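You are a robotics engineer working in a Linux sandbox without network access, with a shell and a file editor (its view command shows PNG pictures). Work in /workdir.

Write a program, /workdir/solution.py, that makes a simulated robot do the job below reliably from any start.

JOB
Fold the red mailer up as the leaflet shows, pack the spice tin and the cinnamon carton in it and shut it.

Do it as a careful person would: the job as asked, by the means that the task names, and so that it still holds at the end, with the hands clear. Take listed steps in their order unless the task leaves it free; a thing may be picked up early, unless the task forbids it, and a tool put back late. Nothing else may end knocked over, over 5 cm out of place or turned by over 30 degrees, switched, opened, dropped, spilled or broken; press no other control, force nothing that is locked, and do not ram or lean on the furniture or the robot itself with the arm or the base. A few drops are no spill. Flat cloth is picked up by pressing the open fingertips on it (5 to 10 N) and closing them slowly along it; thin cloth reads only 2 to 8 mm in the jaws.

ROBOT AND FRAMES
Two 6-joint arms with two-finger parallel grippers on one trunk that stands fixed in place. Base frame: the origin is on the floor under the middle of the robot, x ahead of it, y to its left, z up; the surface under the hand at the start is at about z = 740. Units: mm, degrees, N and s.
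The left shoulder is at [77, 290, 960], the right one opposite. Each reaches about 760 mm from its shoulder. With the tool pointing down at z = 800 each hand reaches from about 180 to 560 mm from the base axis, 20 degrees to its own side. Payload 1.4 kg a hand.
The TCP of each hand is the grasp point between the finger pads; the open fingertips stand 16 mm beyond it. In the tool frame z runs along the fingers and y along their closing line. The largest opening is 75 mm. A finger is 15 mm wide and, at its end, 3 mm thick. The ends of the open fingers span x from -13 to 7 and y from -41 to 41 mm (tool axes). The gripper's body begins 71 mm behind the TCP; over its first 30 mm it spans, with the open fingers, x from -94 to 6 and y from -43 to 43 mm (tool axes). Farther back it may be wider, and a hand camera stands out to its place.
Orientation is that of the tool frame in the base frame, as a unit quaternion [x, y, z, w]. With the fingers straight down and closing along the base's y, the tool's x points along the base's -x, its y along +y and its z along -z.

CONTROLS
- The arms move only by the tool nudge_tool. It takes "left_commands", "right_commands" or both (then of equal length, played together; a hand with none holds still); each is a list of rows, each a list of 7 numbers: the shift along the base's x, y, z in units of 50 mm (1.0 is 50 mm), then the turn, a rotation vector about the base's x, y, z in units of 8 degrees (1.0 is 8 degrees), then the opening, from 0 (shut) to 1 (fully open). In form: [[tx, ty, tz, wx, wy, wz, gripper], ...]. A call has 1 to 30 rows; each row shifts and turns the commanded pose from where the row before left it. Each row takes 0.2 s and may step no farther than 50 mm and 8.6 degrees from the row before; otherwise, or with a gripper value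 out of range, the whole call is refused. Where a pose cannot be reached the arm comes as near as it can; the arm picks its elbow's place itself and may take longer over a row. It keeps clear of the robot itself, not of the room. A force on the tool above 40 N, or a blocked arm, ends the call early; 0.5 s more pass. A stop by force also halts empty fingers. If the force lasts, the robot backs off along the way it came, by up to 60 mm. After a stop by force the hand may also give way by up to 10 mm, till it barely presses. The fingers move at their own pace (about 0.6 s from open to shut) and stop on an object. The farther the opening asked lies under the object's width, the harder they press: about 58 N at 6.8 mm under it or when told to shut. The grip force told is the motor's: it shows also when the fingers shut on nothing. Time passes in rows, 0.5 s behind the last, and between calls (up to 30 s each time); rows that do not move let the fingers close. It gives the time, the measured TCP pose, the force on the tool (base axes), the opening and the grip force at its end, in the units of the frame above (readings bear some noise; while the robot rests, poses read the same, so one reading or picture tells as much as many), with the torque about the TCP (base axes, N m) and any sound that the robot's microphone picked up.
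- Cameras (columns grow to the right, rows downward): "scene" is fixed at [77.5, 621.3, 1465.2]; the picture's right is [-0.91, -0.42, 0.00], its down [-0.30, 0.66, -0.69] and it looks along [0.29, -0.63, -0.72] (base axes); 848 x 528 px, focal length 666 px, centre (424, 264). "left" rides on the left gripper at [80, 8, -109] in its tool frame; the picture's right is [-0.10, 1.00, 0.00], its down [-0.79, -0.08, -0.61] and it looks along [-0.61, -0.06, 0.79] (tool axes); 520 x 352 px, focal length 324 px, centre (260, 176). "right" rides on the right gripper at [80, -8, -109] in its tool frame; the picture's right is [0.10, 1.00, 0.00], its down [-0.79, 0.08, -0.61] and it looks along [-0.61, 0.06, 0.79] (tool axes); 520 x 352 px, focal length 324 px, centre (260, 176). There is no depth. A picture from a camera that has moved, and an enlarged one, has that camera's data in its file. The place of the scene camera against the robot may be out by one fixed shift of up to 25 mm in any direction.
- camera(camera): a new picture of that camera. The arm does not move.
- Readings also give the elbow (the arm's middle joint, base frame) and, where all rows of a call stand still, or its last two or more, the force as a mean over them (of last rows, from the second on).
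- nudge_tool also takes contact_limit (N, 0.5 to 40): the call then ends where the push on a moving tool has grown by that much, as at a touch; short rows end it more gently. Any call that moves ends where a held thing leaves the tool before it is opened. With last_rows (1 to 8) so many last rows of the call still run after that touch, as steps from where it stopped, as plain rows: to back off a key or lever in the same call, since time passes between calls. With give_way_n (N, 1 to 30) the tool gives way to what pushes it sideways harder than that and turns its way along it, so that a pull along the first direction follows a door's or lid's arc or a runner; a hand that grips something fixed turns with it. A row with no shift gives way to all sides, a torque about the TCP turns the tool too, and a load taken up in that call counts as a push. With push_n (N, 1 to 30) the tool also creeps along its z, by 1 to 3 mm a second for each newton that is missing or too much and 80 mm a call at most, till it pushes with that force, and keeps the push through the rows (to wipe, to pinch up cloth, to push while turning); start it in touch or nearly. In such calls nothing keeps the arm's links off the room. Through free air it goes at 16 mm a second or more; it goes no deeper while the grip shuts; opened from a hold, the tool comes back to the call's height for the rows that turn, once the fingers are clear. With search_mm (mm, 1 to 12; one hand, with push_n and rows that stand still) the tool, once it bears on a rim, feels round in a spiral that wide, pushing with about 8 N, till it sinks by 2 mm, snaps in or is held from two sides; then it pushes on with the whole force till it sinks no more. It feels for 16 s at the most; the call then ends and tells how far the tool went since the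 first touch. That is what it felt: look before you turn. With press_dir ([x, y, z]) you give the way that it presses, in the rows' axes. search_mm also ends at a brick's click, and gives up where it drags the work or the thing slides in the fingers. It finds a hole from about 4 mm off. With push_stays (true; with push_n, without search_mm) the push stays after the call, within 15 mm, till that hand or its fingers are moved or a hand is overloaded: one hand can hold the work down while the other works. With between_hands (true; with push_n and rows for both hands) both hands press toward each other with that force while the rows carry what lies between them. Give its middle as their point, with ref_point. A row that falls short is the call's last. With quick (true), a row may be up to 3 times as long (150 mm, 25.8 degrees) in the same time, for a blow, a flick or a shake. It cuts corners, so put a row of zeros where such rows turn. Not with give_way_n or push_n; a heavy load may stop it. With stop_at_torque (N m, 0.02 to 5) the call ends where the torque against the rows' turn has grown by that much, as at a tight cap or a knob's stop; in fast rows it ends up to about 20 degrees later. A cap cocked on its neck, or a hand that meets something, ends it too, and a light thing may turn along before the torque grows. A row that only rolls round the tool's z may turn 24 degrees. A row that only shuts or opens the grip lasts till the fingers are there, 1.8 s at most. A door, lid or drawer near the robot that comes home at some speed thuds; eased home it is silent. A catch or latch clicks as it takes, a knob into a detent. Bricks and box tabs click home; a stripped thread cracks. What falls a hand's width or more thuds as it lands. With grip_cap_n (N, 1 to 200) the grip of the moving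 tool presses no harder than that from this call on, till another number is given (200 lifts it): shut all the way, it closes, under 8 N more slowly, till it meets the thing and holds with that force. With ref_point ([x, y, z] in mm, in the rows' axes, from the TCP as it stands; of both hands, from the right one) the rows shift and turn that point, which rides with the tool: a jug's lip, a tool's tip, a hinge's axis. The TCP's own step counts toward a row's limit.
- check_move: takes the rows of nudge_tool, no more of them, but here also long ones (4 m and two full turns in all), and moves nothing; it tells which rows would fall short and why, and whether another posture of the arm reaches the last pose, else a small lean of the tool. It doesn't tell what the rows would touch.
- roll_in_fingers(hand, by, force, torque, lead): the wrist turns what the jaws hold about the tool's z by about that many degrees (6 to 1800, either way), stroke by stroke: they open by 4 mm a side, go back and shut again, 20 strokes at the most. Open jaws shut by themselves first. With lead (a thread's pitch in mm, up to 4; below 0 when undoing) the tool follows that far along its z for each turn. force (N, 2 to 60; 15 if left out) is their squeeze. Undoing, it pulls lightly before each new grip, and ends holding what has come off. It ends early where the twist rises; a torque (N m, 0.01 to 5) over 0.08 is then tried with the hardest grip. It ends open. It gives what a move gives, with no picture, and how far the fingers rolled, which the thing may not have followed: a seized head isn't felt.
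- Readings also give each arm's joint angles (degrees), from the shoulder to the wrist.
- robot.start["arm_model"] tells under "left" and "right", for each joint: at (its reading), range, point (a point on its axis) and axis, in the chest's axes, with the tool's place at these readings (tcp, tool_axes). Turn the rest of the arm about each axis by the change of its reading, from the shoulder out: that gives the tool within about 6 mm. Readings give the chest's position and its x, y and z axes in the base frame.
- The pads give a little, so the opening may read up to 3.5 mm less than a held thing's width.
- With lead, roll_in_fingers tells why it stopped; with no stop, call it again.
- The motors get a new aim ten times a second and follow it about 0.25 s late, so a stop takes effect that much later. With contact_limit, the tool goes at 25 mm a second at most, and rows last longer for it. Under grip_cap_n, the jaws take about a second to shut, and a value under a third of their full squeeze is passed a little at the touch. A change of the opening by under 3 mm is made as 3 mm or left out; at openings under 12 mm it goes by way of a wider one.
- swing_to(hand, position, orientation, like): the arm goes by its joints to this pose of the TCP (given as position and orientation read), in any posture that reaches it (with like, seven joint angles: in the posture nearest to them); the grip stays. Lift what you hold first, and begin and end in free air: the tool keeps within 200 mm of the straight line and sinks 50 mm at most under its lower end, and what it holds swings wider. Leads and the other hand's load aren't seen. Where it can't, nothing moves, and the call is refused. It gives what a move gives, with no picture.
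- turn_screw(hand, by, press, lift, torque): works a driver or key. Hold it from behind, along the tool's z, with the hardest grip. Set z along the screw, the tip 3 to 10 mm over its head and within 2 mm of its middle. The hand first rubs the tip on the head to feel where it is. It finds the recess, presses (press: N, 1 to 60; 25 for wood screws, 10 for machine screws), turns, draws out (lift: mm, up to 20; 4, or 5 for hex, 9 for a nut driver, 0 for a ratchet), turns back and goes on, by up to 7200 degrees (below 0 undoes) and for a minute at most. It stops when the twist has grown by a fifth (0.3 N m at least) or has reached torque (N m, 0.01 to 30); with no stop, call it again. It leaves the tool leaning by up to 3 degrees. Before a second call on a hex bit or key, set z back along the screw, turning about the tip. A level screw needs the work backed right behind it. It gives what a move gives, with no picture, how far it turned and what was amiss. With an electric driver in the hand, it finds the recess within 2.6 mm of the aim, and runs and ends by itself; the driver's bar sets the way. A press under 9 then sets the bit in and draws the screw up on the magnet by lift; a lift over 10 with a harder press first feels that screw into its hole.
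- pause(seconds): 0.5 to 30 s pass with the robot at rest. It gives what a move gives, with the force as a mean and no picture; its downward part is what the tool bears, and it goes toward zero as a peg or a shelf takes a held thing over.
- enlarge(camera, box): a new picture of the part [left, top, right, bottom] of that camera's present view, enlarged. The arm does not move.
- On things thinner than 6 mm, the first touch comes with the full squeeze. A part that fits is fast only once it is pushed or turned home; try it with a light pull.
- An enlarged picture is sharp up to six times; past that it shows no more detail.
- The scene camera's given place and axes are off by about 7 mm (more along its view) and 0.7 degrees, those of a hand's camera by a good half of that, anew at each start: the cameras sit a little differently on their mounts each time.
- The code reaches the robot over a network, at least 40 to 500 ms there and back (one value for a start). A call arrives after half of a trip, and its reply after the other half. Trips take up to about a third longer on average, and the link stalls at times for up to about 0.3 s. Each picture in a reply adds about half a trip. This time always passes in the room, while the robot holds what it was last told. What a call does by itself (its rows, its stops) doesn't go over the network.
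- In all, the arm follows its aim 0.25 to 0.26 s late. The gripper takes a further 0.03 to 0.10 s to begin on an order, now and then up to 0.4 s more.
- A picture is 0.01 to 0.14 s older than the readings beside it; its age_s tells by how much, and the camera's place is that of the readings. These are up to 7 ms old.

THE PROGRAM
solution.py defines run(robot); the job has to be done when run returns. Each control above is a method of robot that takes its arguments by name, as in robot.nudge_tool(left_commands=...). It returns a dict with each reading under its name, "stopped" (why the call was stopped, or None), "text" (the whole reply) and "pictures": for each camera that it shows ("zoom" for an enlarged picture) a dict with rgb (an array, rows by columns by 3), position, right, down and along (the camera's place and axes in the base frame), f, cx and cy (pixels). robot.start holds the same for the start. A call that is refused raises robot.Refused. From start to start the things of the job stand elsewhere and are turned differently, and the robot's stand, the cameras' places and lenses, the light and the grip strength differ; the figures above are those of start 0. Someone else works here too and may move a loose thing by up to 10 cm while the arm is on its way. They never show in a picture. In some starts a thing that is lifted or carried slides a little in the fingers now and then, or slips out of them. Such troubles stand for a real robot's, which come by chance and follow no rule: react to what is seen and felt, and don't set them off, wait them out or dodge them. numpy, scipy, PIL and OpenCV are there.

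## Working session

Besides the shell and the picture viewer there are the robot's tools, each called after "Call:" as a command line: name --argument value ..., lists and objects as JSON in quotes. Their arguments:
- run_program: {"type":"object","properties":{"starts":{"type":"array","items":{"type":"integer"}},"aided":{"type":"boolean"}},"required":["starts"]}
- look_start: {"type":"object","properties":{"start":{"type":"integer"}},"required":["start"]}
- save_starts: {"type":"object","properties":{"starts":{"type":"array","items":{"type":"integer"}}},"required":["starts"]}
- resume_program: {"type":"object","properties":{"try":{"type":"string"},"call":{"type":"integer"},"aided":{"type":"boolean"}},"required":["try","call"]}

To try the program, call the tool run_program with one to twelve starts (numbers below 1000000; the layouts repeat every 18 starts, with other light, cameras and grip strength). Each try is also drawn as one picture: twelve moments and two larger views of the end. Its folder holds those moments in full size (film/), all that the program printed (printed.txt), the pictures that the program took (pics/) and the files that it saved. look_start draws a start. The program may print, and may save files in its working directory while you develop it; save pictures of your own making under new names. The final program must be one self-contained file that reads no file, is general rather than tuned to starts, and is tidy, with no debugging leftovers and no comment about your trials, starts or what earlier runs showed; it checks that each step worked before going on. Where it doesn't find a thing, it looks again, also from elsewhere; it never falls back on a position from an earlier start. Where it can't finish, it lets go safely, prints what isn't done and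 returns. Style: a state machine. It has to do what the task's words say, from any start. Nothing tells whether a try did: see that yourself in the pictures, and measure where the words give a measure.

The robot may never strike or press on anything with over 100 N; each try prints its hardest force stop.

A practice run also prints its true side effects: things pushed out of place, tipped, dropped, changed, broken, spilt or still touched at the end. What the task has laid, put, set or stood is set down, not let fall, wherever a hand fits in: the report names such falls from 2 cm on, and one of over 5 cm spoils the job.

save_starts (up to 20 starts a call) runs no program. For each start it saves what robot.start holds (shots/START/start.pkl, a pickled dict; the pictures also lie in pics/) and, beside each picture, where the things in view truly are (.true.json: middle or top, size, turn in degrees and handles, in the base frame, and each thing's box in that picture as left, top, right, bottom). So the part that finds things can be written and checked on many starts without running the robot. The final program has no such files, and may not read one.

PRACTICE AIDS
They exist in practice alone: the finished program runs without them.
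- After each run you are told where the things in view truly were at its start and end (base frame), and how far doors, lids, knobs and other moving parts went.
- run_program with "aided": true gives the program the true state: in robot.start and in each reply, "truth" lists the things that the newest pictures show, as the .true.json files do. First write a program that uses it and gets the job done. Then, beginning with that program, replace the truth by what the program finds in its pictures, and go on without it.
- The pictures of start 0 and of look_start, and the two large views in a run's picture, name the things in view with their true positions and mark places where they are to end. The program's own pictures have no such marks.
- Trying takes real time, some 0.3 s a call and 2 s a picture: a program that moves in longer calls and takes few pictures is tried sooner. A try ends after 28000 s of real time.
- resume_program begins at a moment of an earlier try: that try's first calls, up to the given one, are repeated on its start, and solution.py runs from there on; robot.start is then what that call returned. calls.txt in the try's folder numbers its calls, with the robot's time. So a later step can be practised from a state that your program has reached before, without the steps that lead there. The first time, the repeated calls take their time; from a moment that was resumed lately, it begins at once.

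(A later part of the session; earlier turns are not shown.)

```bash
cd /workdir; cat dev/build.py dev/harness.py dev/mock.py dev/mk2.sh dev/tr.sh dev/cl.py dev/w.py dev/mont.py dev/ld.py; ls runs | tail -20
```

```text
"""build.py [extra.py ...] [--resume RUN CALL] [--begin STATE] [--stop a,b] [--final]"""
import sys,glob,pickle,base64,zlib
a=sys.argv[1:]
def opt(n,k):
    if n not in a: return None
    i=a.index(n);v=a[i+1:i+1+k];del a[i:i+1+k];return v
res,beg,stop,final=opt('--resume',2),opt('--begin',1),opt('--stop',1),opt('--final',0)
src=''.join(open(f).read() for f in sorted(glob.glob('src/*.py')))
if final is None:
    R=None
    if res:
        run=sorted(glob.glob('runs/%s*'%res[0]))[-1];R=base64.b64encode(zlib.compress(pickle.load(open(run+'/snaps.pkl','rb'))[int(res[1])])).decode();print(run)
    src+='\nRESUME=%r\nBEGIN=%r\nSTOP=%r\n'%(R,beg and beg[0],stop[0].split(',') if stop else [])+open('dev/harness.py').read()+''.join('\n'+open('dev/'+f).read() for f in a)
compile(src,'solution.py','exec');open('solution.py','w').write(src)
import pickle,base64,zlib,traceback
np.set_printoptions(precision=1,suppress=True,linewidth=200)
class Dev:
    """wraps the robot: counts calls, keeps truth, writes trace"""
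    def __init__(s,robot):
        s.robot=robot;s.start=robot.start;s.Refused=robot.Refused;s.n=0;s.truth={};s.t=open('trace.txt','w');s.snaps={};s.job=None;s.note(robot.start);s.pics=[]
    def note(s,r):
        for t in r.get('truth',[]): s.truth[t['name'].replace('red mailer ','')]=t
    def angles(s):
        if 'red mailer' not in s.truth: return ''
        ab=lambda n:''.join(w[0] for w in n.split()).upper() if ' ' in n else n
        m=s.truth['red mailer']
        return f"[{m['centre'][0]:.0f} {m['centre'][1]:.0f} {m['centre'][2]:.0f} {m['yaw']+90:.0f} t{m['tilt']}] "+s.changed()
    def changed(s):
        ab=lambda n:''.join(w[0] for w in n.split()).upper() if ' ' in n else n
        out=[];old=s.__dict__.setdefault('shown',{})
        for n,t in sorted(s.truth.items()):
            if 'now' in t and abs(t['now']-old.get(n,0))>1.4: out.append(f"{ab(n)}={t['now']:.0f}");old[n]=t['now']
            if n in('spice tin','cinnamon carton'):
                c=np.r_[t['centre'],t['yaw'],t['tilt']]
                if abs(c-old.get(n,0)).max()>1.5:
                    m=s.truth['red mailer'];q=(c[:3]-(*m['centre'][:2],740))@rot(Z,m['yaw']+90);old[n]=c
                    out.append(f"{n.split()[1]}{c.astype(int)}"+(f"in{q.round().astype(int)}" if abs(q[:2]).max()<120 else ''))
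        return ' '.join(out)
    def log(s,t): s.t.write(t+'\n');s.t.flush()
    def __getattr__(s,name):
        def f(**kw):
            r=getattr(s.robot,name)(**kw);s.n+=1;s.note(r);g=s.job.rig;old=g.reading;g.reading={**old,**r};t=f"{s.n:3d} {r.get('time_s',0):5.1f} {sys._getframe(3).f_code.co_name if name=='nudge_tool' else name} "
            Bi=inv(g.belief.box)
            for h in HANDS:
                if h+'_commands' in kw: t+=f"{h[0]}:{np.round(apply(Bi@g.tool(h),TIP)).astype(int)} lag{np.round(g.lag(h)@Bi[:3,:3].T).astype(int)} F{np.round(r[h+'_wrist_force']@Bi[:3,:3].T).astype(int)} w{r[h+'_gripper_width']:.0f} "
            if 'camera' in kw: t+=kw['camera']+' '
            for k,v in r.items():
                if (v is not None) and not(k.startswith(('left_','right_','chest','left joints','right joints')) or k in('time_s','text','pictures','truth','arm_model','taken')): t+=f"<{k}:{str(v)[:75]}> "
            for w in('click','thud','crack','sound','hear'):
                if w in r.get('text','') and w not in t: i=r['text'].index(w);t+=f"<TEXT {r['text'][max(0,i-30):i+40]!r}> "
            s.log(t+(s.angles() if 'camera' not in kw else ''));g.reading=old
            return r
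        return f
    def snap(s,state):
        j=s.job;g=j.rig
        d=dict(job={k:v for k,v in j.__dict__.items() if k not in('rig','step')},belief=g.belief.__dict__,aim=g.aim,row=g.row,sense=g.sense,clicks=g.clicks,reading={k:v for k,v in g.reading.items() if k not in('pictures','truth','text')},truth=s.truth,n=s.n,state=state)
        s.snaps[s.n]=pickle.dumps(d);pickle.dump(s.snaps,open('snaps.pkl','wb'));s.log(f'--- {state} @{s.n}')
import sys
_fit=Belief.fit
def fit_dbg(self,view,guess=None):
    before=(self.state.copy(),self.cov.copy())
    r=_fit(self,view,guess);im=np.ascontiguousarray(view.rgb[...,::-1].astype(np.uint8))
    for sl in folded_slabs(self.box,self.angles): cv2.polylines(im,[np.round((np.clip(view.pixel(sl[1]),-2000,2000)-.5)*8).astype(np.int32)],1,(0,255,255),1,cv2.LINE_AA,3)
    cv2.imwrite(f'fit_{DEV.n:03d}_{view.camera}.jpg',im)
    DEV.log(f"    fit {r[0]:.2f}/{r[1]} {self.place} "+' '.join(f"{''.join(w[0] for w in n.split())}={a:.0f}" for n,a in self.angles.items() if abs(a)>1.5))
    if r[0]<.3 and ABORT: raise Snag('bad fit')
    return r
ABORT=True
Belief.fit=fit_dbg
def shot(cam='scene',P=(0,0,40),half=170):
    g=DEV.job.rig
    if cam!='scene': return DEV.camera(camera=cam)
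    v=View.__new__(View);v.__dict__.update(DEV.job.scene_view);P=apply(g.belief.box,P);u=v.pixel(P);w=half*v.f/((P-v.pose[:3,3])@v.pose[:3,2])
    DEV.enlarge(camera='scene',box=[int(x) for x in(max(0,u[0]-w*1.6),max(0,u[1]-w),min(848,u[0]+w*1.6),min(528,u[1]+w))])
def run(robot):
    global DEV
    DEV=Dev(robot);state='survey'
    if RESUME:
        d=pickle.loads(zlib.decompress(base64.b64decode(RESUME)));job=Job.__new__(Job);job.__dict__.update(d['job'])
        g=job.rig=Rig.__new__(Rig);g.robot=DEV;g.reading=d['reading'];g.aim,g.row,g.sense=d['aim'],d['row'],d['sense'];g.clicks=d.get('clicks',0);g.belief=Belief.__new__(Belief);g.belief.__dict__.update(d['belief'])
        DEV.truth=d['truth'];DEV.n=d['n'];state=BEGIN or d['state']
    else:
        job=Job(DEV);v=job.rig.view('scene');v.rgb=v.smooth=v.card=None;job.scene_view=v.__dict__
    DEV.job=job
    step=job.step
    def traced(state):
        if state in STOP: return None
        DEV.job.__dict__.pop('step',None);DEV.snap(state);job.step=traced
        return step(state)
    job.step=traced
    try: job.work(state)
    except Exception: DEV.log(traceback.format_exc());print(traceback.format_exc().strip().splitlines()[-1][:160], "in", [f.name for f in traceback.extract_tb(sys.exc_info()[2])][3:])
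    job.__dict__.pop('step',None);DEV.snap('end')
"""mock.py start [start ...]: runs solution.py against an ideal kinematic robot and reports tight clearances"""
import sys,os,pickle,json,numpy as np,cv2
sys.dont_write_bytecode=True
G={'__name__':'sol'};exec(compile(open('/workdir/solution.py').read(),'/workdir/solution.py','exec'),G);globals().update({k:v for k,v in G.items() if not k.startswith('__')})
exec(open('/workdir/dev/hand.py').read());G['STIFFNESS']=G['STIFFNESS']*1e6
class Mock:
    class Refused(Exception): pass
    def __init__(s,n):
        s.start=pickle.load(open(f'/workdir/shots/{n}/start.pkl','rb'));s.start.pop('truth',None);s.r={k:v for k,v in s.start.items() if k!='pictures'}
        tr={t['name']:t for c in('scene','left','right') for t in json.load(open(f'/workdir/shots/{n}/pics/000_{c}.true.json'))['things']}
        m=tr['red mailer'];s.B0=pose((*m['centre'][:2],740),rot(Z,m['yaw']+90));s.items={k:[pose(tr[k]['centre'],rot(Z,tr[k]['yaw'])),tr[k]['size']] for k in('spice tin','cinnamon carton')}
        s.T={h:pose(s.r[h+'_position'],Rotation.from_quat(s.r[h+'_orientation']).as_matrix()) for h in HANDS};s.w={h:75. for h in HANDS}
        s.M={h:inv(s.T[h])@View(h,s.start['pictures'][h]).told for h in HANDS};s.t=0;s.worst={};s.held={};s.pics=0
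    def reply(s,**k):
        r=dict(time_s=s.t,stopped=None,text='',pictures={})
        for h in HANDS: r.update({h+'_position':s.T[h][:3,3].tolist(),h+'_orientation':Rotation.from_matrix(s.T[h][:3,:3]).as_quat().tolist(),h+'_gripper_width':max(s.w[h],s.items[s.held[h][0]][1][1]-1 if h in s.held else 0),h+'_wrist_force':[0,0,0],h+'_finger_force':0})
        return {**r,**k}
    def note(s,what,d):
        f=sys._getframe();names=[]
        while f: 
            if f.f_code.co_filename.endswith('solution.py'): names.append(f.f_code.co_name)
            f=f.f_back
        names=[n for n in names if n not in('f','call','run','step','traced','work')]
        k=('/'.join(names[::-1]),what)
        if d<s.worst.get(k,(1e9,))[0]: s.worst[k]=(d,G['DEV'].n+1)
    def nudge_tool(s,**kw):
        n=max(len(kw.get(h+'_commands',[])) for h in HANDS);assert 1<=n<=30;g=G['DEV'].job.rig
        for i in range(n):
            for h in HANDS:
                if h+'_commands' in kw:
                    c=np.array(kw[h+'_commands'][i]);assert np.linalg.norm(c[:3])<=1 and np.linalg.norm(c[3:6])*8<=8.6 and 0<=c[6]<=1
                    s.T[h]=pose(s.T[h][:3,3]+50*c[:3],rot(c[3:6],8)@s.T[h][:3,:3]);s.w[h]=75*c[6]
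                    if s.w[h]>60: s.held.pop(h,None)
                    elif h not in s.held and s.w[h]<40:
                        for k,(T,sz) in s.items.items():
                            if np.linalg.norm(T[:3,3]-s.T[h][:3,3])<30: s.held[h]=(k,inv(s.T[h])@T)
                    if h in s.held: s.items[s.held[h][0]][0]=s.T[h]@s.held[h][1]
            P={h:hand_points(h,s.T[h],s.w[h]) for h in HANDS}
            for h in HANDS:
                if h+'_commands' not in kw: continue
                p,far=P[h];s.note(h+' reach',arm_posture(h,s.T[h])[0]*4)
                s.note(h+' table',p[far,2].min()-740)
                s.note(h+' plate',box_dist(p,vec(20,0,855),vec(130,445,22)).min())
                s.note(h+' leaflet',np.where(abs(p[:,1])<330,(np.vstack(np.concatenate(folded_slabs(s.B0,{}),1))[:,0].max()+15+np.minimum(p[:,2]-740,300)*.55-p[:,0])*.87,999).min())
                if g.belief.place.any() and g.belief.angles['back']>60:
                    Ps=panel_poses(g.belief.angles);d=1e9
                    for nm in('lid','tuck','left wing','right wing'):
                        q=apply(inv(g.belief.box@Ps[nm]),p);ol=PANELS[nm][3];q=q[(abs(q[:,2])<25)&(q[:,:2]>ol.min(0)-20).all(1)&(q[:,:2]<ol.max(0)+20).all(1)]
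                        if len(q):
                            e=np.array([-cv2.pointPolygonTest(np.float32(ol),(float(a),float(b)),True) for a,b in q[:,:2]]);d=min(d,np.hypot(np.maximum(e,0),q[:,2]-1.4).min())
                    s.note(h+' lid',d)
                for k,(T,sz) in s.items.items():
                    if h not in s.held: s.note(h+' '+k,box_dist(apply(inv(T),p[far]),0,np.array(sz)/2).min())
            s.note('hands',cKDTree(P['left'][0]).query(P['right'][0])[0].min())
        s.t+=.2*n+.7;return s.reply()
    def pause(s,seconds): s.t+=seconds+.2;return s.reply()
    def enlarge(s,camera,box): return s.reply()
    def camera(s,camera):
        s.t+=.4;s.pics+=1;p=dict(s.start['pictures'][camera]);b=G['DEV'].job.belief
        if camera!='scene':
            C=s.T[camera]@s.M[camera];p.update(position=C[:3,3],right=C[:3,0],down=C[:3,1],along=C[:3,2])
        v=View(camera,p);b.aim_view(v);im=np.zeros_like(p['rgb']);im[:]=(140,175,145)
        for k,(T,sz) in s.items.items():
            for f,col in((1,(205,160,40) if 'tin' in k else(25,80,45)),(.75,(225,220,205))):
                im[v.silhouette([apply(T,[(a*sz[0]/2*f,c*sz[1]/2*f,z) for a in(-1,1) for c in(-1,1) for z in((-10,10) if f==1 else(10,))])])>0]=col
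        im[v.silhouette(folded_slabs(b.box if b.place.any() else s.B0,b.angles))>0]=(150,45,42)
        p['rgb']=cv2.GaussianBlur(im,(0,0),.7);return s.reply(pictures={camera:p})
D=os.environ.get('MOCKDIR','/tmp/mock');os.makedirs(D,exist_ok=True);os.chdir(D);allw={}
for n in sys.argv[1:]:
    m=Mock(n);print('start',n,end=' ');G['run'](m);print(f'{m.t:.0f}s {G["DEV"].n} calls {m.pics} pics')
    for k,(d,c) in m.worst.items():
        if d<(25 if k[1]=='hands' else 12): allw.setdefault(k,[]).append(f'{n}:{d:.0f}@{c}')
for k,v in allw.items(): print(*k,' '.join(v[:9]))
#!/bin/bash
# parallel mock on all (or given) starts
cd /workdir; S=(${@:-$(seq 0 17)}); h=$(( (${#S[@]}+1)/2 ))
OMP_NUM_THREADS=1 MOCKDIR=/tmp/mock python3 dev/mock.py ${S[@]:0:$h} > /tmp/m1.txt 2>&1 &
OMP_NUM_THREADS=1 MOCKDIR=/tmp/mock2 python3 dev/mock.py ${S[@]:$h} > /tmp/m2.txt 2>&1; wait
cat /tmp/m1.txt /tmp/m2.txt | python3 -c "
import sys,re,collections
d=collections.OrderedDict();ok=[]
for l in sys.stdin:
    l=l.rstrip()
    m=re.match(r'start (\d+) (\d+)s',l)
    if m: ok.append(m[1]+':'+m[2]+'s');continue
    m=re.match(r'(\D+?) (\d+:-?\d+@.*)',l)
    if m: d.setdefault(m[1],[]).extend(m[2].split())
    elif not re.match(r'\d+s \d+ calls',l): print(l)
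print(*ok)
for k,v in d.items(): print(k,*sorted(v,key=lambda x:float(x.split(':')[1].split('@')[0]))[:5],'(%d)'%len(v))
"
#!/bin/bash
# tr.sh [run-prefix] [sed range] [width]
cd /workdir; [ "$1" = last ] && r=$(ls -d runs/* | tail -1) || r=$(ls -d runs/${1:-}* | tail -1)
grep -v "^  File\|^    [a-z~^]*[.(^~ ].*(\|^ *[~^]*$" $r/trace.txt | sed -n "${2:-1,\$}p" | sed 's/\[ */[/g; s/  */ /g' | cut -c1-${3:-190}
exec(open('/workdir/dev/w.py').read());exec(open('/workdir/dev/hand.py').read())
import itertools
np.set_printoptions(precision=0,suppress=True,linewidth=200)
def dense(h,w):
    P=[]
    for sg in(1,-1):
        for z in np.r_[np.arange(16,-71,-5.),-54,-71]:
            s=[np.interp(-z,[-f[0] for f in FSEC],[f[i] for f in FSEC]) for i in(1,2,3)]
            P.append(boxpts(np.linspace(s[0],s[1],2+int((s[1]-s[0])/9)),[sg*w/2,sg*(w/2+s[2])],[z]))
    cy=8*SIGN[h];L=np.linspace
    return np.vstack(P+[boxpts(L(-94,6,9),L(-43,43,8),[-71,-86,-101]),cyl([-44,0],30,L(-101,-195,8)),boxpts([70,84,98],[cy-12,cy+12],[-103,-117,-131]),boxpts(L(-20,80,8),[cy-7,cy+7],[-114,-126])])
def poly_dist(q,ol):
    a,b=ol,np.roll(ol,-1,0);d=b-a;r=q[:,None,:]-a;t=np.clip((r*d).sum(2)/(d*d).sum(1),0,1);e=np.linalg.norm(r-t[...,None]*d,axis=2).min(1)
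    cr=((a[:,1]>q[:,None,1])!=(b[:,1]>q[:,None,1]))&(q[:,None,0]<a[:,0]+(q[:,None,1]-a[:,1])*d[:,0]/(d[:,1]+1e-12))
    return np.where(cr.sum(1)%2==1,0,e)
def panel_clear(p,angles,names):
    Ps=panel_poses(angles);out=[]
    for nm in names:
        q=apply(inv(Ps[nm]),p);out.append(np.hypot(poly_dist(q[:,:2],PANELS[nm][3]),q[:,2]-1.4).min()-1.4)
    return min(out)
BOX=lambda x=395,y=0,hd=0:pose((x,y,740),rot(Z,hd))
def pts(T,w=0,skip=0,h='left'):
    p=dense('left',w);p=apply(T,p[p[:,2]<=16-skip])
    a=apply(inv(BOX()),np.vstack(arm_parts('left',BOX()@T)));p=np.vstack([p,a])
    return p if h=='left' else p*(1,-1,1)
def rm(T,xs=(385,415)): return min(room('left',BOX(x)@T) for x in xs)
def hands(p,q): return cKDTree(p).query(q)[0].min()
LIDS=('lid','tuck','left wing','right wing')
import sys,glob;sys.dont_write_bytecode=True
G={'__name__':'sol'};exec(compile(''.join(open(f).read() for f in sorted(glob.glob('/workdir/src/*.py'))),'src','exec'),G);globals().update({k:v for k,v in G.items() if not k.startswith('__')})
def lim(T):
    r,_,_,a=arm_posture('left',T);m=np.minimum(a-JOINT_LOW,JOINT_HIGH-a)
    return '%4.0f%s'%(r,'R' if r<m.min()-1e-6 else 'abcdef'[m.argmin()])
def table(name,R,z,ys=(-50,50,150,250,350),xs=range(280,621,40)):
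    print(name,'z',z,' x:',list(xs))
    for y in ys: print('  y%4d'%y,*[lim(tip_at((x,y,740+z),R)) for x in xs])
import sys,glob,cv2,numpy as np,os
def mont(files,cols=3,w=630,out='pics/m.png',gain=1.0,labels=None):
    ims=[]
    for i,f in enumerate(files):
        im=cv2.imread(f) if isinstance(f,str) else f
        h=int(w*528/848)
        s=min(w/im.shape[1],h/im.shape[0]);im=cv2.resize(im,None,fx=s,fy=s,interpolation=cv2.INTER_AREA if s<1 else cv2.INTER_CUBIC)
        im=np.clip(im*gain,0,255).astype(np.uint8)
        c=np.zeros((h,w,3),np.uint8);c[:im.shape[0],:im.shape[1]]=im[:h,:w]
        t=labels[i] if labels else (os.path.basename(f)[:-4] if isinstance(f,str) else str(i))
        cv2.putText(c,t,(4,16),0,0.5,(0,0,0),3);cv2.putText(c,t,(4,16),0,0.5,(0,255,255),1)
        ims.append(c)
    while len(ims)%cols: ims.append(ims[0]*0)
    cv2.imwrite(out,np.vstack([np.hstack(ims[i:i+cols]) for i in range(0,len(ims),cols)]))
if __name__=='__main__':
    run=sorted(glob.glob('runs/%s*'%sys.argv[1]))[-1] if sys.argv[1]!='last' else sorted(glob.glob('runs/*'))[-1]
    pat=sys.argv[2] if len(sys.argv)>2 else '*'
    fs=[f for f in sorted(glob.glob(f'{run}/pics/*{pat}*.png')) if not os.path.basename(f).startswith('000')]
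    sl=sys.argv[3] if len(sys.argv)>3 else ':'
    fs=eval(f'fs[{sl}]') if ':' in sl else [fs[int(i)] for i in sl.split(',')]
    cols=int(sys.argv[4]) if len(sys.argv)>4 else 3
    w=int(sys.argv[5]) if len(sys.argv)>5 else 520
    mont(fs,cols,w,gain=float(sys.argv[6]) if len(sys.argv)>6 else 1.0);print(run,len(fs))
exec(open('/workdir/dev/w.py').read())
import json,pickle,glob
from PIL import Image
def load_view(png):
    j=json.load(open(png[:-4]+'.json'));cam=png[:-4].split('_')[-1]
    j=j.get('camera_data',j);p=dict(j);p['rgb']=np.array(Image.open(png).convert('RGB'))
    return View(cam,p)
def load_belief(run,n):
    d=pickle.loads(pickle.load(open(glob.glob(f'/workdir/runs/{run}*')[0]+'/snaps.pkl','rb'))[n]);b=Belief.__new__(Belief);b.__dict__.update(d['belief']);return b,d
021_start3
022_start0
022_start13
023_start0
023_start13
024_start0
025_start0
026_start0
027_start0
028_start0
029_start0
030_start0
031_start0
032_start0
033_start0
034_start0
035_start0
036_start0
037_start0
038_start0
```

View /workdir/start0/pics/000_scene.png

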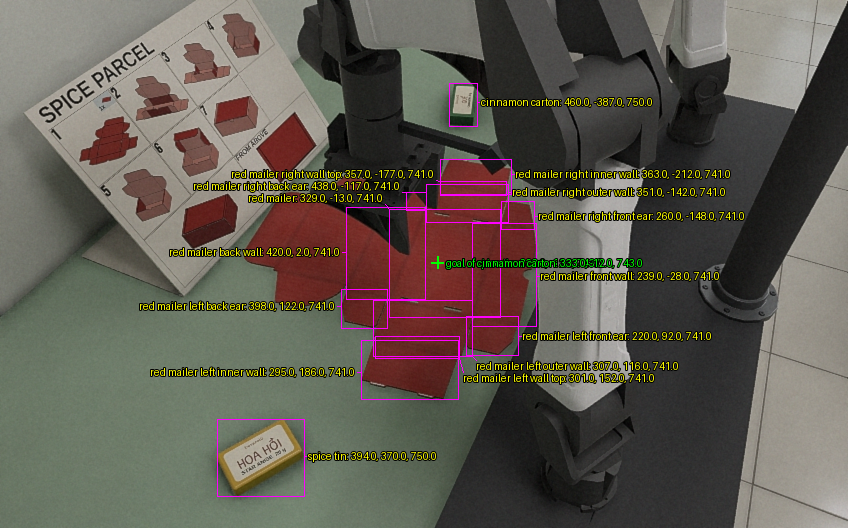

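Call:
resume_program --try "023_start0" --call 39 --aided true

```text
start 0: the program ran to its end; ended at 163 s after 27 calls; force stops 1, the hardest at 40 N; side effects: parcel is still touched; picture: runs/039_start0/film.png
truly, at the start (base frame, mm): red mailer middle [329.0, -13.0, 741.0], turned -80.0 degrees; spice tin middle [394.0, 370.0, 750.0], turned -121.0 degrees; red mailer inside top [333.0, -12.0, 743.0], turned -80.0 degrees; cinnamon carton middle [460.0, -387.0, 750.0], turned -71.0 degrees; red mailer left outer wall middle [307.0, 116.0, 741.0], turned to -0.0 degrees (shut 90.0, open 0.0); red mailer left wall top middle [301.0, 152.0, 741.0], turned to 0.0 degrees (shut 90.0, open 0.0); red mailer left inner wall middle [295.0, 186.0, 741.0], turned to 0.0 degrees (shut 90.0, open 0.0); red mailer left back ear middle [398.0, 122.0, 741.0], turned to 0.0 degrees (shut 90.0, open 0.0); red mailer left front ear middle [220.0, 92.0, 741.0], turned to -0.0 degrees (shut 90.0, open 0.0); red mailer right outer wall middle [351.0, -142.0, 741.0], turned to -0.0 degrees (shut 90.0, open 0.0); red mailer right front ear middle [260.0, -148.0, 741.0], turned to -0.0 degrees (shut 90.0, open 0.0); red mailer right wall top middle [357.0, -177.0, 741.0], turned to 0.0 degrees (shut 90.0, open 0.0); red mailer right inner wall middle [363.0, -212.0, 741.0], turned to 0.0 degrees (shut 90.0, open 0.0); red mailer front wall middle [239.0, -28.0, 741.0], turned to 0.0 degrees (shut 90.0, open 0.0); red mailer back wall middle [420.0, 2.0, 741.0], turned to -0.0 degrees (shut 90.0, open 0.0); red mailer right back ear middle [438.0, -117.0, 741.0], turned to 0.0 degrees (shut 90.0, open 0.0)
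truly, at the end (base frame, mm): red mailer middle [383.0, 10.0, 741.0], turned -91.0 degrees; spice tin middle [394.0, 370.0, 750.0], turned -121.0 degrees; red mailer inside top [387.0, 10.0, 743.0], turned -91.0 degrees; red mailer front wall middle [297.0, 11.0, 758.0], turned to 30.1 degrees (shut 90.0, open 0.0); red mailer left front ear middle [299.0, 132.0, 757.0], turned to 0.1 degrees (shut 90.0, open 0.0); red mailer right outer wall middle [382.0, -121.0, 742.0], turned to 0.1 degrees (shut 90.0, open 0.0); red mailer right front ear middle [297.0, -111.0, 758.0], turned to 1.2 degrees (shut 90.0, open 0.0); red mailer right wall top middle [382.0, -157.0, 742.0], turned to -0.3 degrees (shut 90.0, open 0.0); red mailer right back ear middle [458.0, -111.0, 769.0], turned to -14.6 degrees (shut 90.0, open 0.0); red mailer back wall middle [453.0, 9.0, 772.0], turned to 71.0 degrees (shut 90.0, open 0.0); red mailer left outer wall middle [385.0, 141.0, 742.0], turned to 0.0 degrees (shut 90.0, open 0.0); red mailer right inner wall middle [382.0, -192.0, 742.0], turned to 0.3 degrees (shut 90.0, open 0.0); red mailer left wall top middle [385.0, 177.0, 742.0], turned to 0.1 degrees (shut 90.0, open 0.0); red mailer right lid wing middle [484.0, -102.0, 857.0], turned to -6.8 degrees (shut 90.0, open 0.0); red mailer lid middle [482.0, 9.0, 857.0], turned to 0.0 degrees (shut 90.0, open 0.0); red mailer left inner wall middle [385.0, 212.0, 742.0], turned to -0.0 degrees (shut 90.0, open 0.0)
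truly, parts that move: red mailer left outer wall turns from 90 (shut) to 0 (open) degrees: -0 at the start, -0 to 0.1 on the way, 0 at the end; red mailer left wall top turns from 90 (shut) to 0 (open) degrees: 0 at the start, 0 to 0.1 on the way, 0.1 at the end; red mailer left inner wall turns from 90 (shut) to 0 (open) degrees: 0 at the start, -0.1 to 0 on the way, -0 at the end; red mailer left back ear turns from 90 (shut) to 0 (open) degrees: 0 at the start, -35.4 to 0 on the way, -14.6 at the end; red mailer left front ear turns from 90 (shut) to 0 (open) degrees: -0 at the start, -0 to 0.1 on the way, 0.1 at the end; red mailer right outer wall turns from 90 (shut) to 0 (open) degrees: -0 at the start, -0.1 to 0.4 on the way, 0.1 at the end; red mailer right front ear turns from 90 (shut) to 0 (open) degrees: -0 at the start, -0 to 1.3 on the way, 1.2 at the end; red mailer right wall top turns from 90 (shut) to 0 (open) degrees: 0 at the start, -0.7 to 0 on the way, -0.3 at the end
<run_path>.Snag: a move ended early: stopped in row 5 (left hand): the force on the tool passed its limit at 40 N (the readings are from after the stop); the co in ['step', 'raise_front', 'run']
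```

```bash
cd /workdir; dev/tr.sh last '1,$' 220
```

```text
--- crease_back @39
 40 95.3 bend_back l:[122 173 106] lag[-3 2 -1] F[-8 -3 1] w0 r:[-10 -186 4] lag[2 1 1] F[-1 -1 21] w75 [390 4 742 -1 t0] BW=80 carton[460 -387 750 -71 0] LLW=20 RLW=-7 tin[394 370 750 -121 0]
 41 100.8 bend_back l:[19 62 31] lag[-1 3 0] F[11 2 16] w0 [390 4 741 -1 t0] BW=142 LBE=-9 RBE=-9
 42 107.5 pause [388 5 741 0 t0] BW=150 LBE=-35 RBE=-35
 43 110.9 bend_back l:[113 179 110] lag[-1 1 0] F[-6 -1 0] w0 [374 7 742 4 t0] LBE=-15 RBE=-15
 44 113.3 bend_back l:[60 210 129] lag[0 0 1] F[3 0 -1] w0 r:[-5 -183 67] lag[-3 -2 -1] F[2 -1 -2] w75 [374 7 742 3 t0] BW=88
 45 117.1 look_over l:[1 214 159] lag[-1 1 1] F[5 -1 1] w0 r:[1 -215 159] lag[-1 0 1] F[-3 -1 -1] w0 [374 7 742 3 t0] 
 46 0.0 camera left 
 47 0.0 camera right 
 fit 0.93/141 [372.1 0.2 3.3] b=89 lbe=-14 lw=24 rbe=-8
 fit 0.75/117 [372.5 0.9 3.3] b=89 lbe=-14 lw=24 rbe=-11
--- lean_back @47
 48 121.9 lean_back l:[39 164 120] lag[0 1 0] F[-2 0 0] w75 r:[-21 -186 5] lag[1 1 0] F[-2 0 12] w75 [375 7 742 4 t0] 
 49 125.7 lean_back l:[22 188 148] lag[-2 2 2] F[4 0 -1] w75 r:[-22 -186 5] lag[2 1 0] F[-2 -1 12] w75 [375 7 742 4 t0] 
 50 127.4 lean_back r:[-19 -184 65] lag[-1 0 0] F[1 1 -3] w75 [375 7 742 4 t0] 
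 51 129.6 look_over l:[2 215 161] lag[-2 0 -1] F[-4 4 -2] w0 r:[0 -218 160] lag[0 3 0] F[-3 -2 -1] w0 [375 7 742 4 t0] 
 52 0.0 camera left 
 53 0.0 camera right 
 fit 0.78/125 [372.8 0.6 3.5] b=71 lbe=-14 lw=19 rbe=-11
 fit 0.73/119 [372.7 1. 3.5] b=71 lbe=-14 lw=19 rbe=-12
--- raise_front @53
 54 134.7 raise_front r:[-17 -58 3] lag[2 3 2] F[-1 -3 25] w0 [375 8 741 4 t0] BW=71
 55 136.6 prise l:[-88 58 65] lag[-5 -2 -1] F[1 1 1] w75 [375 8 741 4 t0] 
 56 0.0 camera left 
 fit 0.95/90 [374. 1.9 3.4] b=71 lbe=-14 lw=19 rbe=-12
 57 138.2 prise l:[-90 57 16] lag[-3 -1 -1] F[0 2 2] w75 [375 8 741 4 t0] 
 58 142.4 try_run l:[-81 56 13] lag[-8 -1 2] F[-2 3 10] w48 [375 8 741 4 t0] 
 59 144.2 try_run l:[-94 55 12] lag[0 0 -2] F[2 0 7] w75 [375 8 741 4 t0] 
 60 148.2 try_run l:[-84 56 20] lag[-2 -1 -1] F[-4 1 11] w63 [375 8 741 4 t0] FW=30
 61 149.8 try_run l:[-96 56 16] lag[2 -1 -3] F[4 -3 5] w74 [375 8 741 3 t0] FW=8
 62 151.7 prise l:[-91 54 62] lag[-1 2 2] F[1 -2 0] w75 [375 8 741 3 t0] 
 63 0.0 camera left 
 fit 0.98/100 [374.4 4.2 3.2] f=9 b=71 lbe=-14 lw=19 rbe=-13
 64 158.9 raise_front l:[-45 63 68] lag[1 -5 1] F[-4 1 -2] w75 [383 9 741 0 t0] FW=58
 65 160.5 raise_front l:[-45 63 68] lag[0 -5 1] F[-5 0 -3] w75 [383 9 741 0 t0] 
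 66 162.5 raise_front l:[-74 59 21] lag[1 -1 1] F[-1 1 1] w62 <stopped:stopped in row 5 (left hand): the force on the tool passed its limit at 40 > <stops so far:1, the hardest at 40 N> <stopped in row 5 (left hand):the 
Traceback (most recent call last):
<run_path>.Snag: a move ended early: stopped in row 5 (left hand): the force on the tool passed its limit at 40 N (the readings are from after the stop); the commanded pose is now the measured one
--- end @66
```

View /workdir/runs/039_start0/film.png

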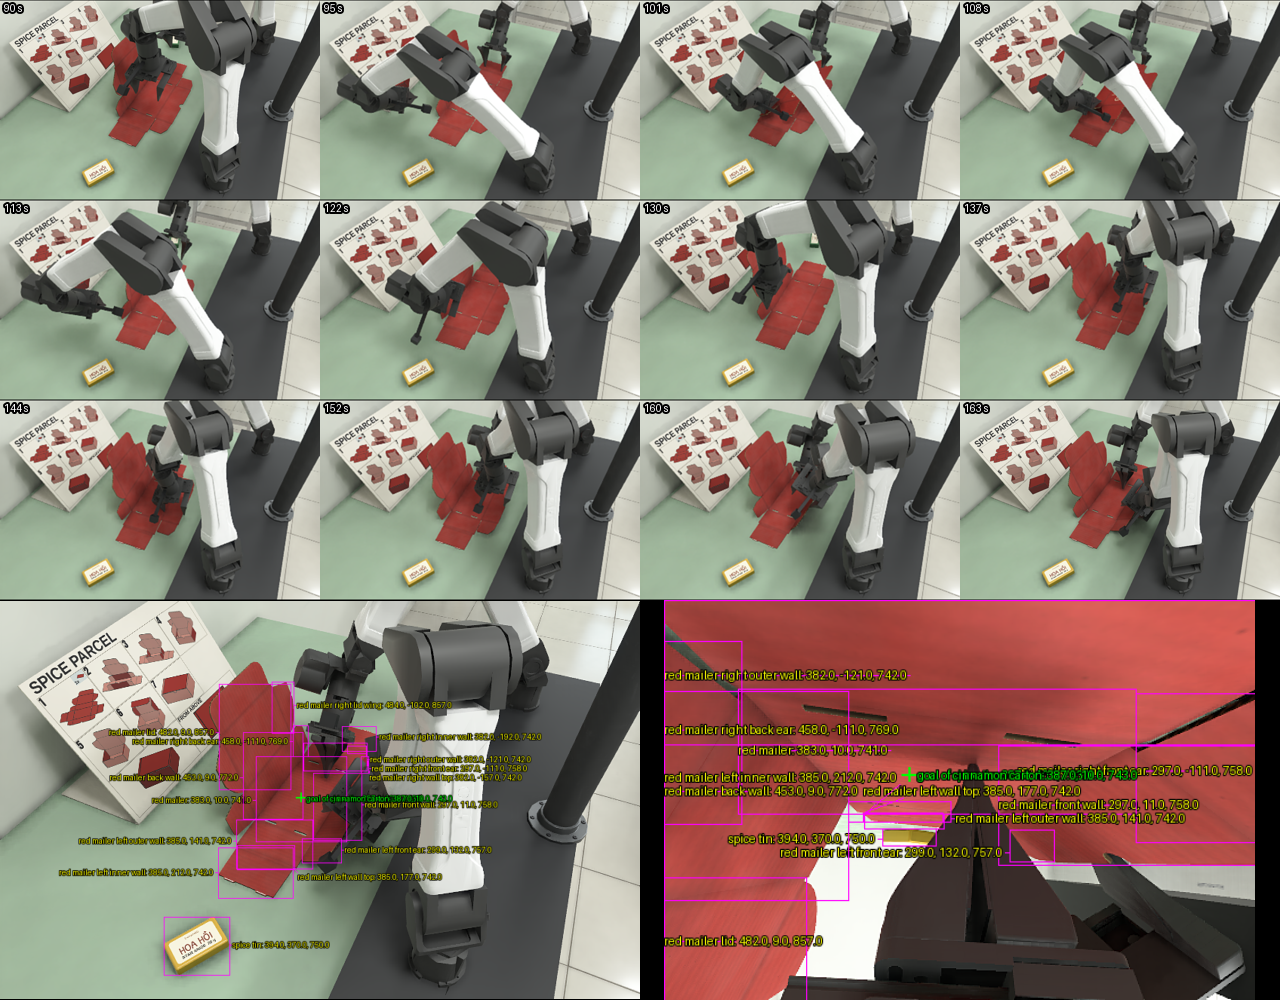

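```bash
cd /workdir; dev/tr.sh 038 '20,$' 200 | grep -v camera
```

```text
 fit 0.89/155 [376. 1.2 2.5] b=71 l=-4 lbe=-12 lw=20 rbe=-12
--- raise_front @53
 54 134.6 raise_front r:[-18 -56 4] lag[3 1 1] F[-3 -3 25] w0 [378 8 741 3 t0] BW=70 LBE=-12 LLW=19 RBE=-12 RLW=-7
 55 136.4 prise l:[-90 59 63] lag[-3 -3 1] F[0 0 1] w75 [378 8 741 3 t0] BW=70 LBE=-12 LLW=19 RBE=-12 RLW=-7
 fit 0.99/92 [377.1 1.2 2.4] b=71 l=-4 lbe=-12 lw=21 rbe=-12
 57 137.9 prise l:[-91 58 15] lag[-2 -1 0] F[1 0 3] w75 [378 8 741 3 t0] BW=70 LBE=-12 LLW=19 RBE=-12 RLW=-7
 58 142.1 try_run l:[-86 57 17] lag[-1 -2 -1] F[-5 1 12] w64 [378 8 741 3 t0] BW=70 FW=22 LBE=-12 LLW=19 RBE=-12 RLW=-7
 59 143.8 try_run l:[-94 56 13] lag[1 -1 -2] F[2 -1 8] w74 [378 8 741 3 t0] BW=70 FW=5 LBE=-12 LLW=19 RBE=-12 RLW=-7
 60 148.3 try_run l:[-84 56 21] lag[-1 -1 -2] F[-1 -1 11] w60 [378 8 741 3 t0] BW=70 FW=35 LBE=-12 LLW=19 RBE=-12 RLW=-7
 61 150.1 try_run l:[-95 56 16] lag[2 -1 -3] F[3 -3 5] w75 [378 8 741 3 t0] BW=70 FW=11 LBE=-12 LLW=19 RBE=-12 RLW=-7
 62 151.8 prise l:[-91 55 62] lag[-2 1 2] F[1 -1 -2] w75 [378 8 741 3 t0] BW=70 FW=11 LBE=-12 LLW=19 RBE=-12 RLW=-7
 fit 0.95/96 [377.6 2.2 2.4] f=11 b=70 l=-3 lbe=-12 lw=21 rbe=-12
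 64 159.0 raise_front l:[-45 62 68] lag[1 -4 0] F[-5 1 -4] w75 [383 9 741 0 t0] BW=70 FW=62 LBE=-12 LLW=19 RBE=-12 RLW=-7
 65 160.6 raise_front l:[-45 62 68] lag[0 -4 0] F[-4 1 -4] w75 [383 9 741 0 t0] BW=70 FW=62 LBE=-12 LLW=19 RBE=-12 RLW=-7
 66 162.3 raise_front l:[-74 60 21] lag[1 -2 0] F[-2 2 8] w62 [384 9 741 0 t0] BW=70 FW=32 LBE=-12 LLW=19 RBE=-12 RLW=-7
 67 164.9 raise_front r:[-14 -55 93] lag[-3 -1 2] F[0 -1 -2] w0 [384 9 741 0 t0] BW=70 FW=32 LBE=-12 LLW=19 RBE=-12 RLW=-7
 68 167.2 raise_front l:[-69 59 21] lag[-4 -1 1] F[-1 1 4] w2 [386 6 741 3 t0] BW=71 FW=52 LBE=-12 LLW=19 RBE=-12 RLW=-7
 69 169.6 raise_front l:[-45 56 27] lag[-8 2 -2] F[-4 2 5] w2 r:[-40 -177 163] lag[0 2 2] F[0 -1 -3] w75 [388 3 741 3 t0] BW=72 FW=102 LBE=-12 LLW=19 RBE=-12 RLW=-7
 70 173.3 pause [388 3 741 3 t0] BW=72 FW=102 LBE=-12 LLW=19 RBE=-12 RLW=-7
 71 175.3 raise_front l:[-52 58 27] lag[-6 0 -1] F[1 -2 17] w2 [388 3 742 3 t0] BW=72 FW=90 LBE=-12 LLW=19 RBE=-12 RLW=-7
 fit 0.69/83 [388.4 1.9 2.3] f=90 b=70 l=-3 lbe=-11 lw=21 rbe=-12
--- right_ears @72
 73 182.3 fold_ears r:[-39 -66 24] lag[6 -1 4] F[3 -1 -3] w0 [388 3 742 3 t0] BW=72 FW=90 LBE=-12 LLW=19 RBE=-12 RFE=153 RLW=-7
 74 187.0 pause [388 3 742 3 t0] BW=72 FW=90 LBE=-12 LLW=19 RBE=-12 RFE=154 RLW=-7
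 75 188.8 fold_ears r:[-15 -185 47] lag[5 0 3] F[1 1 -1] w0 [388 3 742 3 t0] BW=72 FW=90 LBE=-12 LLW=19 RBE=-12 RFE=90 RLW=-7
 76 193.4 fold_ears r:[49 -65 29] lag[-6 -1 -1] F[-3 -1 -1] w0 [389 4 741 4 t0] BW=68 FW=90 LBE=-12 LLW=19 RBE=161 RFE=90 RLW=-7
 77 198.1 pause [389 4 741 4 t0] BW=68 FW=90 LBE=-12 LLW=19 RBE=161 RFE=89 RLW=-7
 78 200.4 fold_ears r:[9 -185 50] lag[1 0 0] F[-3 3 3] w0 [389 4 741 3 t0] BW=68 FW=90 LBE=-12 LLW=19 RBE=94 RFE=89 RLW=-7
 79 206.0 prop_back r:[28 -208 71] lag[2 3 3] F[5 -3 -3] w0 [386 2 742 2 t0] BW=87 FW=90 LBE=-11 LLW=19 RBE=94 RFE=89 RLW=-7
 80 210.1 fold_ears r:[-39 -176 165] lag[-1 1 0] F[5 3 1] w75 [386 2 742 2 t0] BW=87 FW=90 LBE=-11 LLW=19 RBE=94 RFE=89 RLW=-7
 fit 0.76/110 [385.9 -0.6 1.8] f=91 b=87 l=-3 lbe=-11 lw=21 rfe=8 rbe=73
--- left_ears @81
 82 215.8 hold_front r:[-60 -61 23] lag[2 3 3] F[-3 -2 20] w2 [387 3 742 2 t0] BW=87 FW=91 LBE=-11 LLW=19 RBE=94 RFE=89 RLW=-7
 83 218.8 release_front l:[-64 59 107] lag[-3 2 -1] F[5 -2 -2] w40 [387 3 741 2 t0] BW=87 FW=92 LBE=-11 LLW=19 RBE=94 RFE=89 RLW=-7
 84 225.2 fold_ears l:[-40 65 25] lag[8 1 3] F[2 1 -2] w0 [387 3 741 2 t0] BW=87 FW=92 LBE=-11 LFE=158 LLW=19 RBE=94 RFE=89 RLW=-7
 85 230.0 pause [387 3 741 2 t0] BW=87 FW=92 LBE=-11 LFE=159 LLW=19 RBE=94 RFE=89 RLW=-7
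 86 231.7 fold_ears l:[-8 186 49] lag[-2 -1 1] F[1 0 -3] w0 [387 3 741 2 t0] BW=87 FW=92 LBE=-11 LFE=92 LLW=19 RBE=94 RFE=89 RLW=-7
 87 236.3 fold_ears l:[42 68 32] lag[-7 -1 -4] F[-2 2 1] w0 [387 3 741 2 t0] BW=69 FW=92 LBE=136 LFE=92 LLW=19 RBE=94 RFE=89 RLW=-7
 88 241.0 pause [387 3 741 2 t0] BW=69 FW=92 LBE=136 LFE=92 LLW=19 RBE=94 RFE=89 RLW=-7
 89 243.2 fold_ears l:[13 185 51] lag[-3 0 -1] F[-4 -1 2] w0 [387 3 741 2 t0] BW=69 FW=92 LBE=78 LFE=92 LLW=19 RBE=94 RFE=89 RLW=-7
 90 248.6 prop_back l:[35 206 74] lag[-5 -1 0] F[3 1 -2] w0 [385 4 741 3 t0] BW=88 FW=92 LBE=78 LFE=92 LLW=19 RBE=94 RFE=89 RLW=-7
 91 252.6 fold_ears l:[-40 177 165] lag[0 -2 0] F[4 -2 0] w75 [385 4 741 3 t0] BW=87 FW=92 LBE=78 LFE=92 LLW=19 RBE=94 RFE=89 RLW=-7
 fit 0.72/72 [388.1 -5.1 4.3] f=91 b=90 l=-3 lfe=4 lbe=84 lw=21 rfe=8 rbe=85
--- left_wall @92
 93 257.7 roll_wall l:[-23 243 12] lag[1 1 0] F[0 0 2] w0 r:[-62 -57 32] lag[0 1 2] F[2 1 1] w2 [387 1 757 3 t9] BW=86 FW=92 LBE=78 LFE=92 LLW=19 RBE=93 RFE=89 RLW=-7 ROW=9
 94 259.2 roll_wall l:[-21 204 10] lag[-1 -1 2] F[1 3 4] w0 [388 0 757 3 t9] BW=86 FW=92 LBE=78 LFE=92 LLW=19 LOW=2 LWT=2 RBE=93 RFE=89 RLW=-7 ROW=9
 95 261.6 roll_wall r:[-62 -56 23] lag[0 6 3] F[-3 -4 20] w2 [391 -2 741 2 t0] BW=86 FW=92 LBE=78 LFE=92 LIW=8 LLW=19 LOW=13 LWT=8 RBE=93 RFE=89 RLW=-7
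 96 263.9 roll_wall l:[-22 169 76] lag[0 4 -2] F[1 2 -3] w0 [391 -2 741 2 t0] BW=84 FW=92 LBE=80 LFE=92 LIW=6 LLW=19 LOW=45 LWT=7 RBE=93 RFE=89 RLW=-7
 97 266.1 roll_wall l:[-23 111 85] lag[1 2 -2] F[1 3 1] w58 [391 -2 741 2 t0] BW=81 FW=92 LBE=90 LFE=92 LIW=6 LLW=19 LOW=90 LWT=7 RBE=93 RFE=89 RLW=-7
 98 268.1 roll_wall l:[-23 84 73] lag[1 -1 3] F[0 4 4] w58 [391 -2 741 2 t0] BW=81 FW=92 LBE=90 LFE=92 LIW=13 LLW=19 LOW=90 LWT=34 RBE=93 RFE=89 RLW=-7
 99 270.3 roll_wall l:[-22 78 51] lag[0 -3 4] F[0 4 2] w58 [391 -2 741 2 t0] BW=82 FW=92 LBE=91 LFE=92 LIW=35 LLW=19 LOW=90 LWT=60 RBE=93 RFE=89 RLW=-7
100 272.7 roll_wall l:[-21 80 36] lag[-1 -2 4] F[-3 3 4] w46 [391 -2 741 2 t0] BW=82 FW=91 LBE=91 LFE=92 LIW=67 LLW=19 LOW=90 LWT=63 RBE=93 RFE=89 RLW=-7
101 275.0 roll_wall l:[-20 87 29] lag[-2 -1 -1] F[-1 2 3] w27 [391 -2 741 2 t0] BW=82 FW=91 LBE=90 LFE=92 LIW=94 LLW=19 LOW=90 LWT=63 RBE=93 RFE=89 RLW=-7
102 277.6 roll_wall l:[-21 100 25] lag[-1 -6 -1] F[2 -6 1] w9 [392 4 742 3 t1] BW=82 FW=91 LBE=90 LFE=90 LIW=117 LLW=19 LOW=90 LWT=63 RBE=93 RFE=89 RLW=-7
103 278.9 roll_wall l:[-22 100 24] lag[0 -4 2] F[-3 4 13] w9 [392 4 741 3 t0] BW=82 FW=91 LBE=90 LFE=90 LIW=115 LLW=19 LOW=90 LWT=64 RBE=93 RFE=89 RLW=-7
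104 280.7 roll_wall l:[-22 101 24] lag[0 -4 2] F[-2 9 12] w11 [392 4 741 3 t0] BW=82 FW=91 LBE=90 LFE=90 LIW=112 LLW=19 LOW=90 LWT=68 RBE=93 RFE=89 RLW=-7
105 282.4 roll_wall l:[-22 102 24] lag[0 -4 3] F[0 9 11] w16 [392 4 741 3 t0] BW=83 FW=91 LBE=90 LFE=90 LIW=109 LLW=19 LOW=90 LWT=71 RBE=93 RFE=89 RLW=-7
106 284.2 roll_wall l:[-22 102 24] lag[0 -3 5] F[0 9 10] w16 [392 4 741 3 t0] BW=83 FW=91 LBE=90 LFE=90 LIW=109 LLW=19 LOW=90 LWT=71 RBE=93 RFE=89 RLW=-7
107 287.1 roll_wall l:[-22 98 111] lag[0 -2 -1] F[0 0 -2] w36 [392 4 741 3 t0] BW=83 FW=91 LBE=81 LFE=90 LIW=67 LLW=19 LOW=52 LWT=40 RBE=93 RFE=89 RLW=-7
--- right_wall @107
108 293.9 hold_front l:[-55 63 27] lag[-3 -5 -1] F[-2 1 23] w3 [392 4 741 3 t0] BW=83 FW=92 LBE=77 LFE=90 LIW=67 LLW=19 LOW=39 LWT=40 RBE=93 RFE=89 RLW=-7
109 296.9 release_front r:[-62 -53 107] lag[-1 2 -1] F[-2 0 -2] w40 [392 4 741 3 t0] BW=83 FW=92 LBE=77 LFE=90 LIW=67 LLW=19 LOW=39 LWT=40 RBE=93 RFE=89 RLW=-7
110 301.1 roll_wall l:[-52 67 35] lag[-6 -4 -2] F[-1 0 4] w2 r:[-23 -244 13] lag[1 0 -1] F[1 -1 2] w0 [392 5 757 3 t9] BW=83 FW=92 LBE=77 LFE=90 LIW=67 LLW=19 LOW=39 LWT=40 RBE=93 RFE=89 RLW=-7
111 302.6 roll_wall r:[-20 -205 13] lag[-2 2 -1] F[0 -1 1] w0 [392 5 757 3 t9] BW=83 FW=92 LBE=77 LFE=90 LIW=67 LLW=19 LOW=39 LWT=40 RBE=93 RFE=89 RLW=-7
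112 305.0 roll_wall l:[-53 63 26] lag[-5 -5 0] F[-5 4 20] w2 [393 3 741 3 t0] BW=83 FW=92 LBE=77 LFE=90 LIW=67 LLW=19 LOW=39 LWT=40 RBE=93 RFE=89 RIW=7 RLW=-7 ROW=12 RWT=7
113 307.3 roll_wall r:[-21 -172 77] lag[-1 -1 -2] F[3 -2 -2] w0 [393 3 741 3 t0] BW=83 FW=92 LBE=77 LFE=90 LIW=67 LLW=19 LOW=39 LWT=40 RBE=93 RFE=89 RIW=7 RLW=-7 ROW=40 RWT=8
114 309.5 roll_wall r:[-25 -111 85] lag[3 -2 -2] F[4 -1 -1] w58 [394 3 741 3 t0] BW=83 FW=92 LBE=77 LFE=90 LIW=67 LLW=19 LOW=39 LWT=40 RBE=93 RFE=90 RIW=6 RLW=-7 ROW=89 RWT=7
115 311.4 roll_wall r:[-26 -83 73] lag[4 0 2] F[2 -3 3] w58 [394 3 741 3 t0] BW=83 FW=92 LBE=77 LFE=90 LIW=67 LLW=19 LOW=39 LWT=40 RBE=93 RFE=90 RIW=13 RLW=-7 ROW=90 RWT=35
116 313.6 roll_wall r:[-24 -80 55] lag[2 5 0] F[-4 -2 3] w58 [394 3 741 3 t0] BW=83 FW=92 LBE=77 LFE=90 LIW=67 LLW=19 LOW=39 LWT=40 RBE=93 RFE=90 RIW=26 RLW=-7 ROW=90 RWT=66
117 315.3 roll_wall r:[-22 -77 41] lag[0 0 -2] F[-4 -3 6] w46 [394 3 741 3 t0] BW=83 FW=91 LBE=77 LFE=90 LIW=67 LLW=19 LOW=39 LWT=40 RBE=93 RFE=94 RIW=61 RLW=-7 ROW=90 RWT=64
118 317.6 roll_wall r:[-20 -84 30] lag[-2 -1 -2] F[-3 -2 3] w29 [394 3 741 3 t0] BW=83 FW=91 LBE=77 LFE=90 LIW=67 LLW=19 LOW=39 LWT=40 RBE=93 RFE=90 RIW=91 RLW=-7 ROW=90 RWT=64
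119 320.1 roll_wall r:[-20 -96 28] lag[-2 2 -4] F[6 8 2] w9 [394 1 742 3 t0] BW=83 FW=91 LBE=77 LFE=90 LIW=67 LLW=19 LOW=39 LWT=40 RBE=90 RFE=90 RIW=116 RLW=-7 ROW=90 RWT=64
120 321.5 roll_wall r:[-21 -96 27] lag[-1 0 -1] F[-3 -2 14] w9 [395 1 741 3 t0] BW=83 FW=91 LBE=77 LFE=90 LIW=67 LLW=19 LOW=39 LWT=40 RBE=90 RFE=90 RIW=116 RLW=-7 ROW=90 RWT=64
121 323.2 roll_wall r:[-21 -96 27] lag[-1 -1 0] F[-2 -7 13] w10 [395 1 741 3 t0] BW=83 FW=91 LBE=77 LFE=90 LIW=67 LLW=19 LOW=39 LWT=40 RBE=90 RFE=90 RIW=116 RLW=-7 ROW=90 RWT=64
122 325.0 roll_wall r:[-21 -97 27] lag[-1 -1 1] F[-1 -8 14] w14 [395 1 741 3 t0] BW=83 FW=91 LBE=77 LFE=90 LIW=67 LLW=19 LOW=39 LWT=40 RBE=90 RFE=90 RIW=115 RLW=-7 ROW=90 RWT=65
123 326.5 roll_wall r:[-20 -98 26] lag[-2 -1 3] F[0 -7 14] w19 [395 1 741 3 t0] BW=83 FW=91 LBE=77 LFE=90 LIW=67 LLW=19 LOW=39 LWT=40 RBE=90 RFE=90 RIW=115 RLW=-7 ROW=90 RWT=65
124 329.7 roll_wall r:[-21 -96 108] lag[-1 0 2] F[2 2 -2] w36 [395 1 741 3 t0] BW=83 FW=91 LBE=77 LFE=90 LIW=67 LLW=19 LOW=39 LWT=40 RBE=90 RFE=90 RIW=93 RLW=-7 ROW=89 RWT=57
125 332.6 release_front l:[-57 63 105] lag[-1 -5 1] F[0 0 -2] w40 [407 1 741 2 t0] BW=83 FW=57 LBE=77 LFE=90 LIW=67 LLW=19 LOW=40 LWT=39 RBE=88 RFE=88 RIW=69 RLW=-7 ROW=52 RWT=35
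126 335.8 look_over l:[-39 178 168] lag[-1 -3 -3] F[-2 2 -1] w75 r:[-40 -175 165] lag[0 0 0] F[3 2 0] w75 [407 1 741 2 t0] BW=83 FW=57 LBE=77 LFE=90 LIW=67 LLW=19 LOW=40 LWT=39 RBE=88 RFE=88 RIW=69 RL
 fit 0.22/38 [374.7 -7.7 1.7] f=91 b=75 l=-3 lfe=90 lbe=90 lw=21 lo=90 lt=90 li=90 rfe=90 rbe=90 ro=90 rt=90 ri=90
Traceback (most recent call last):
<run_path>.Snag: bad fit
--- end @128
```

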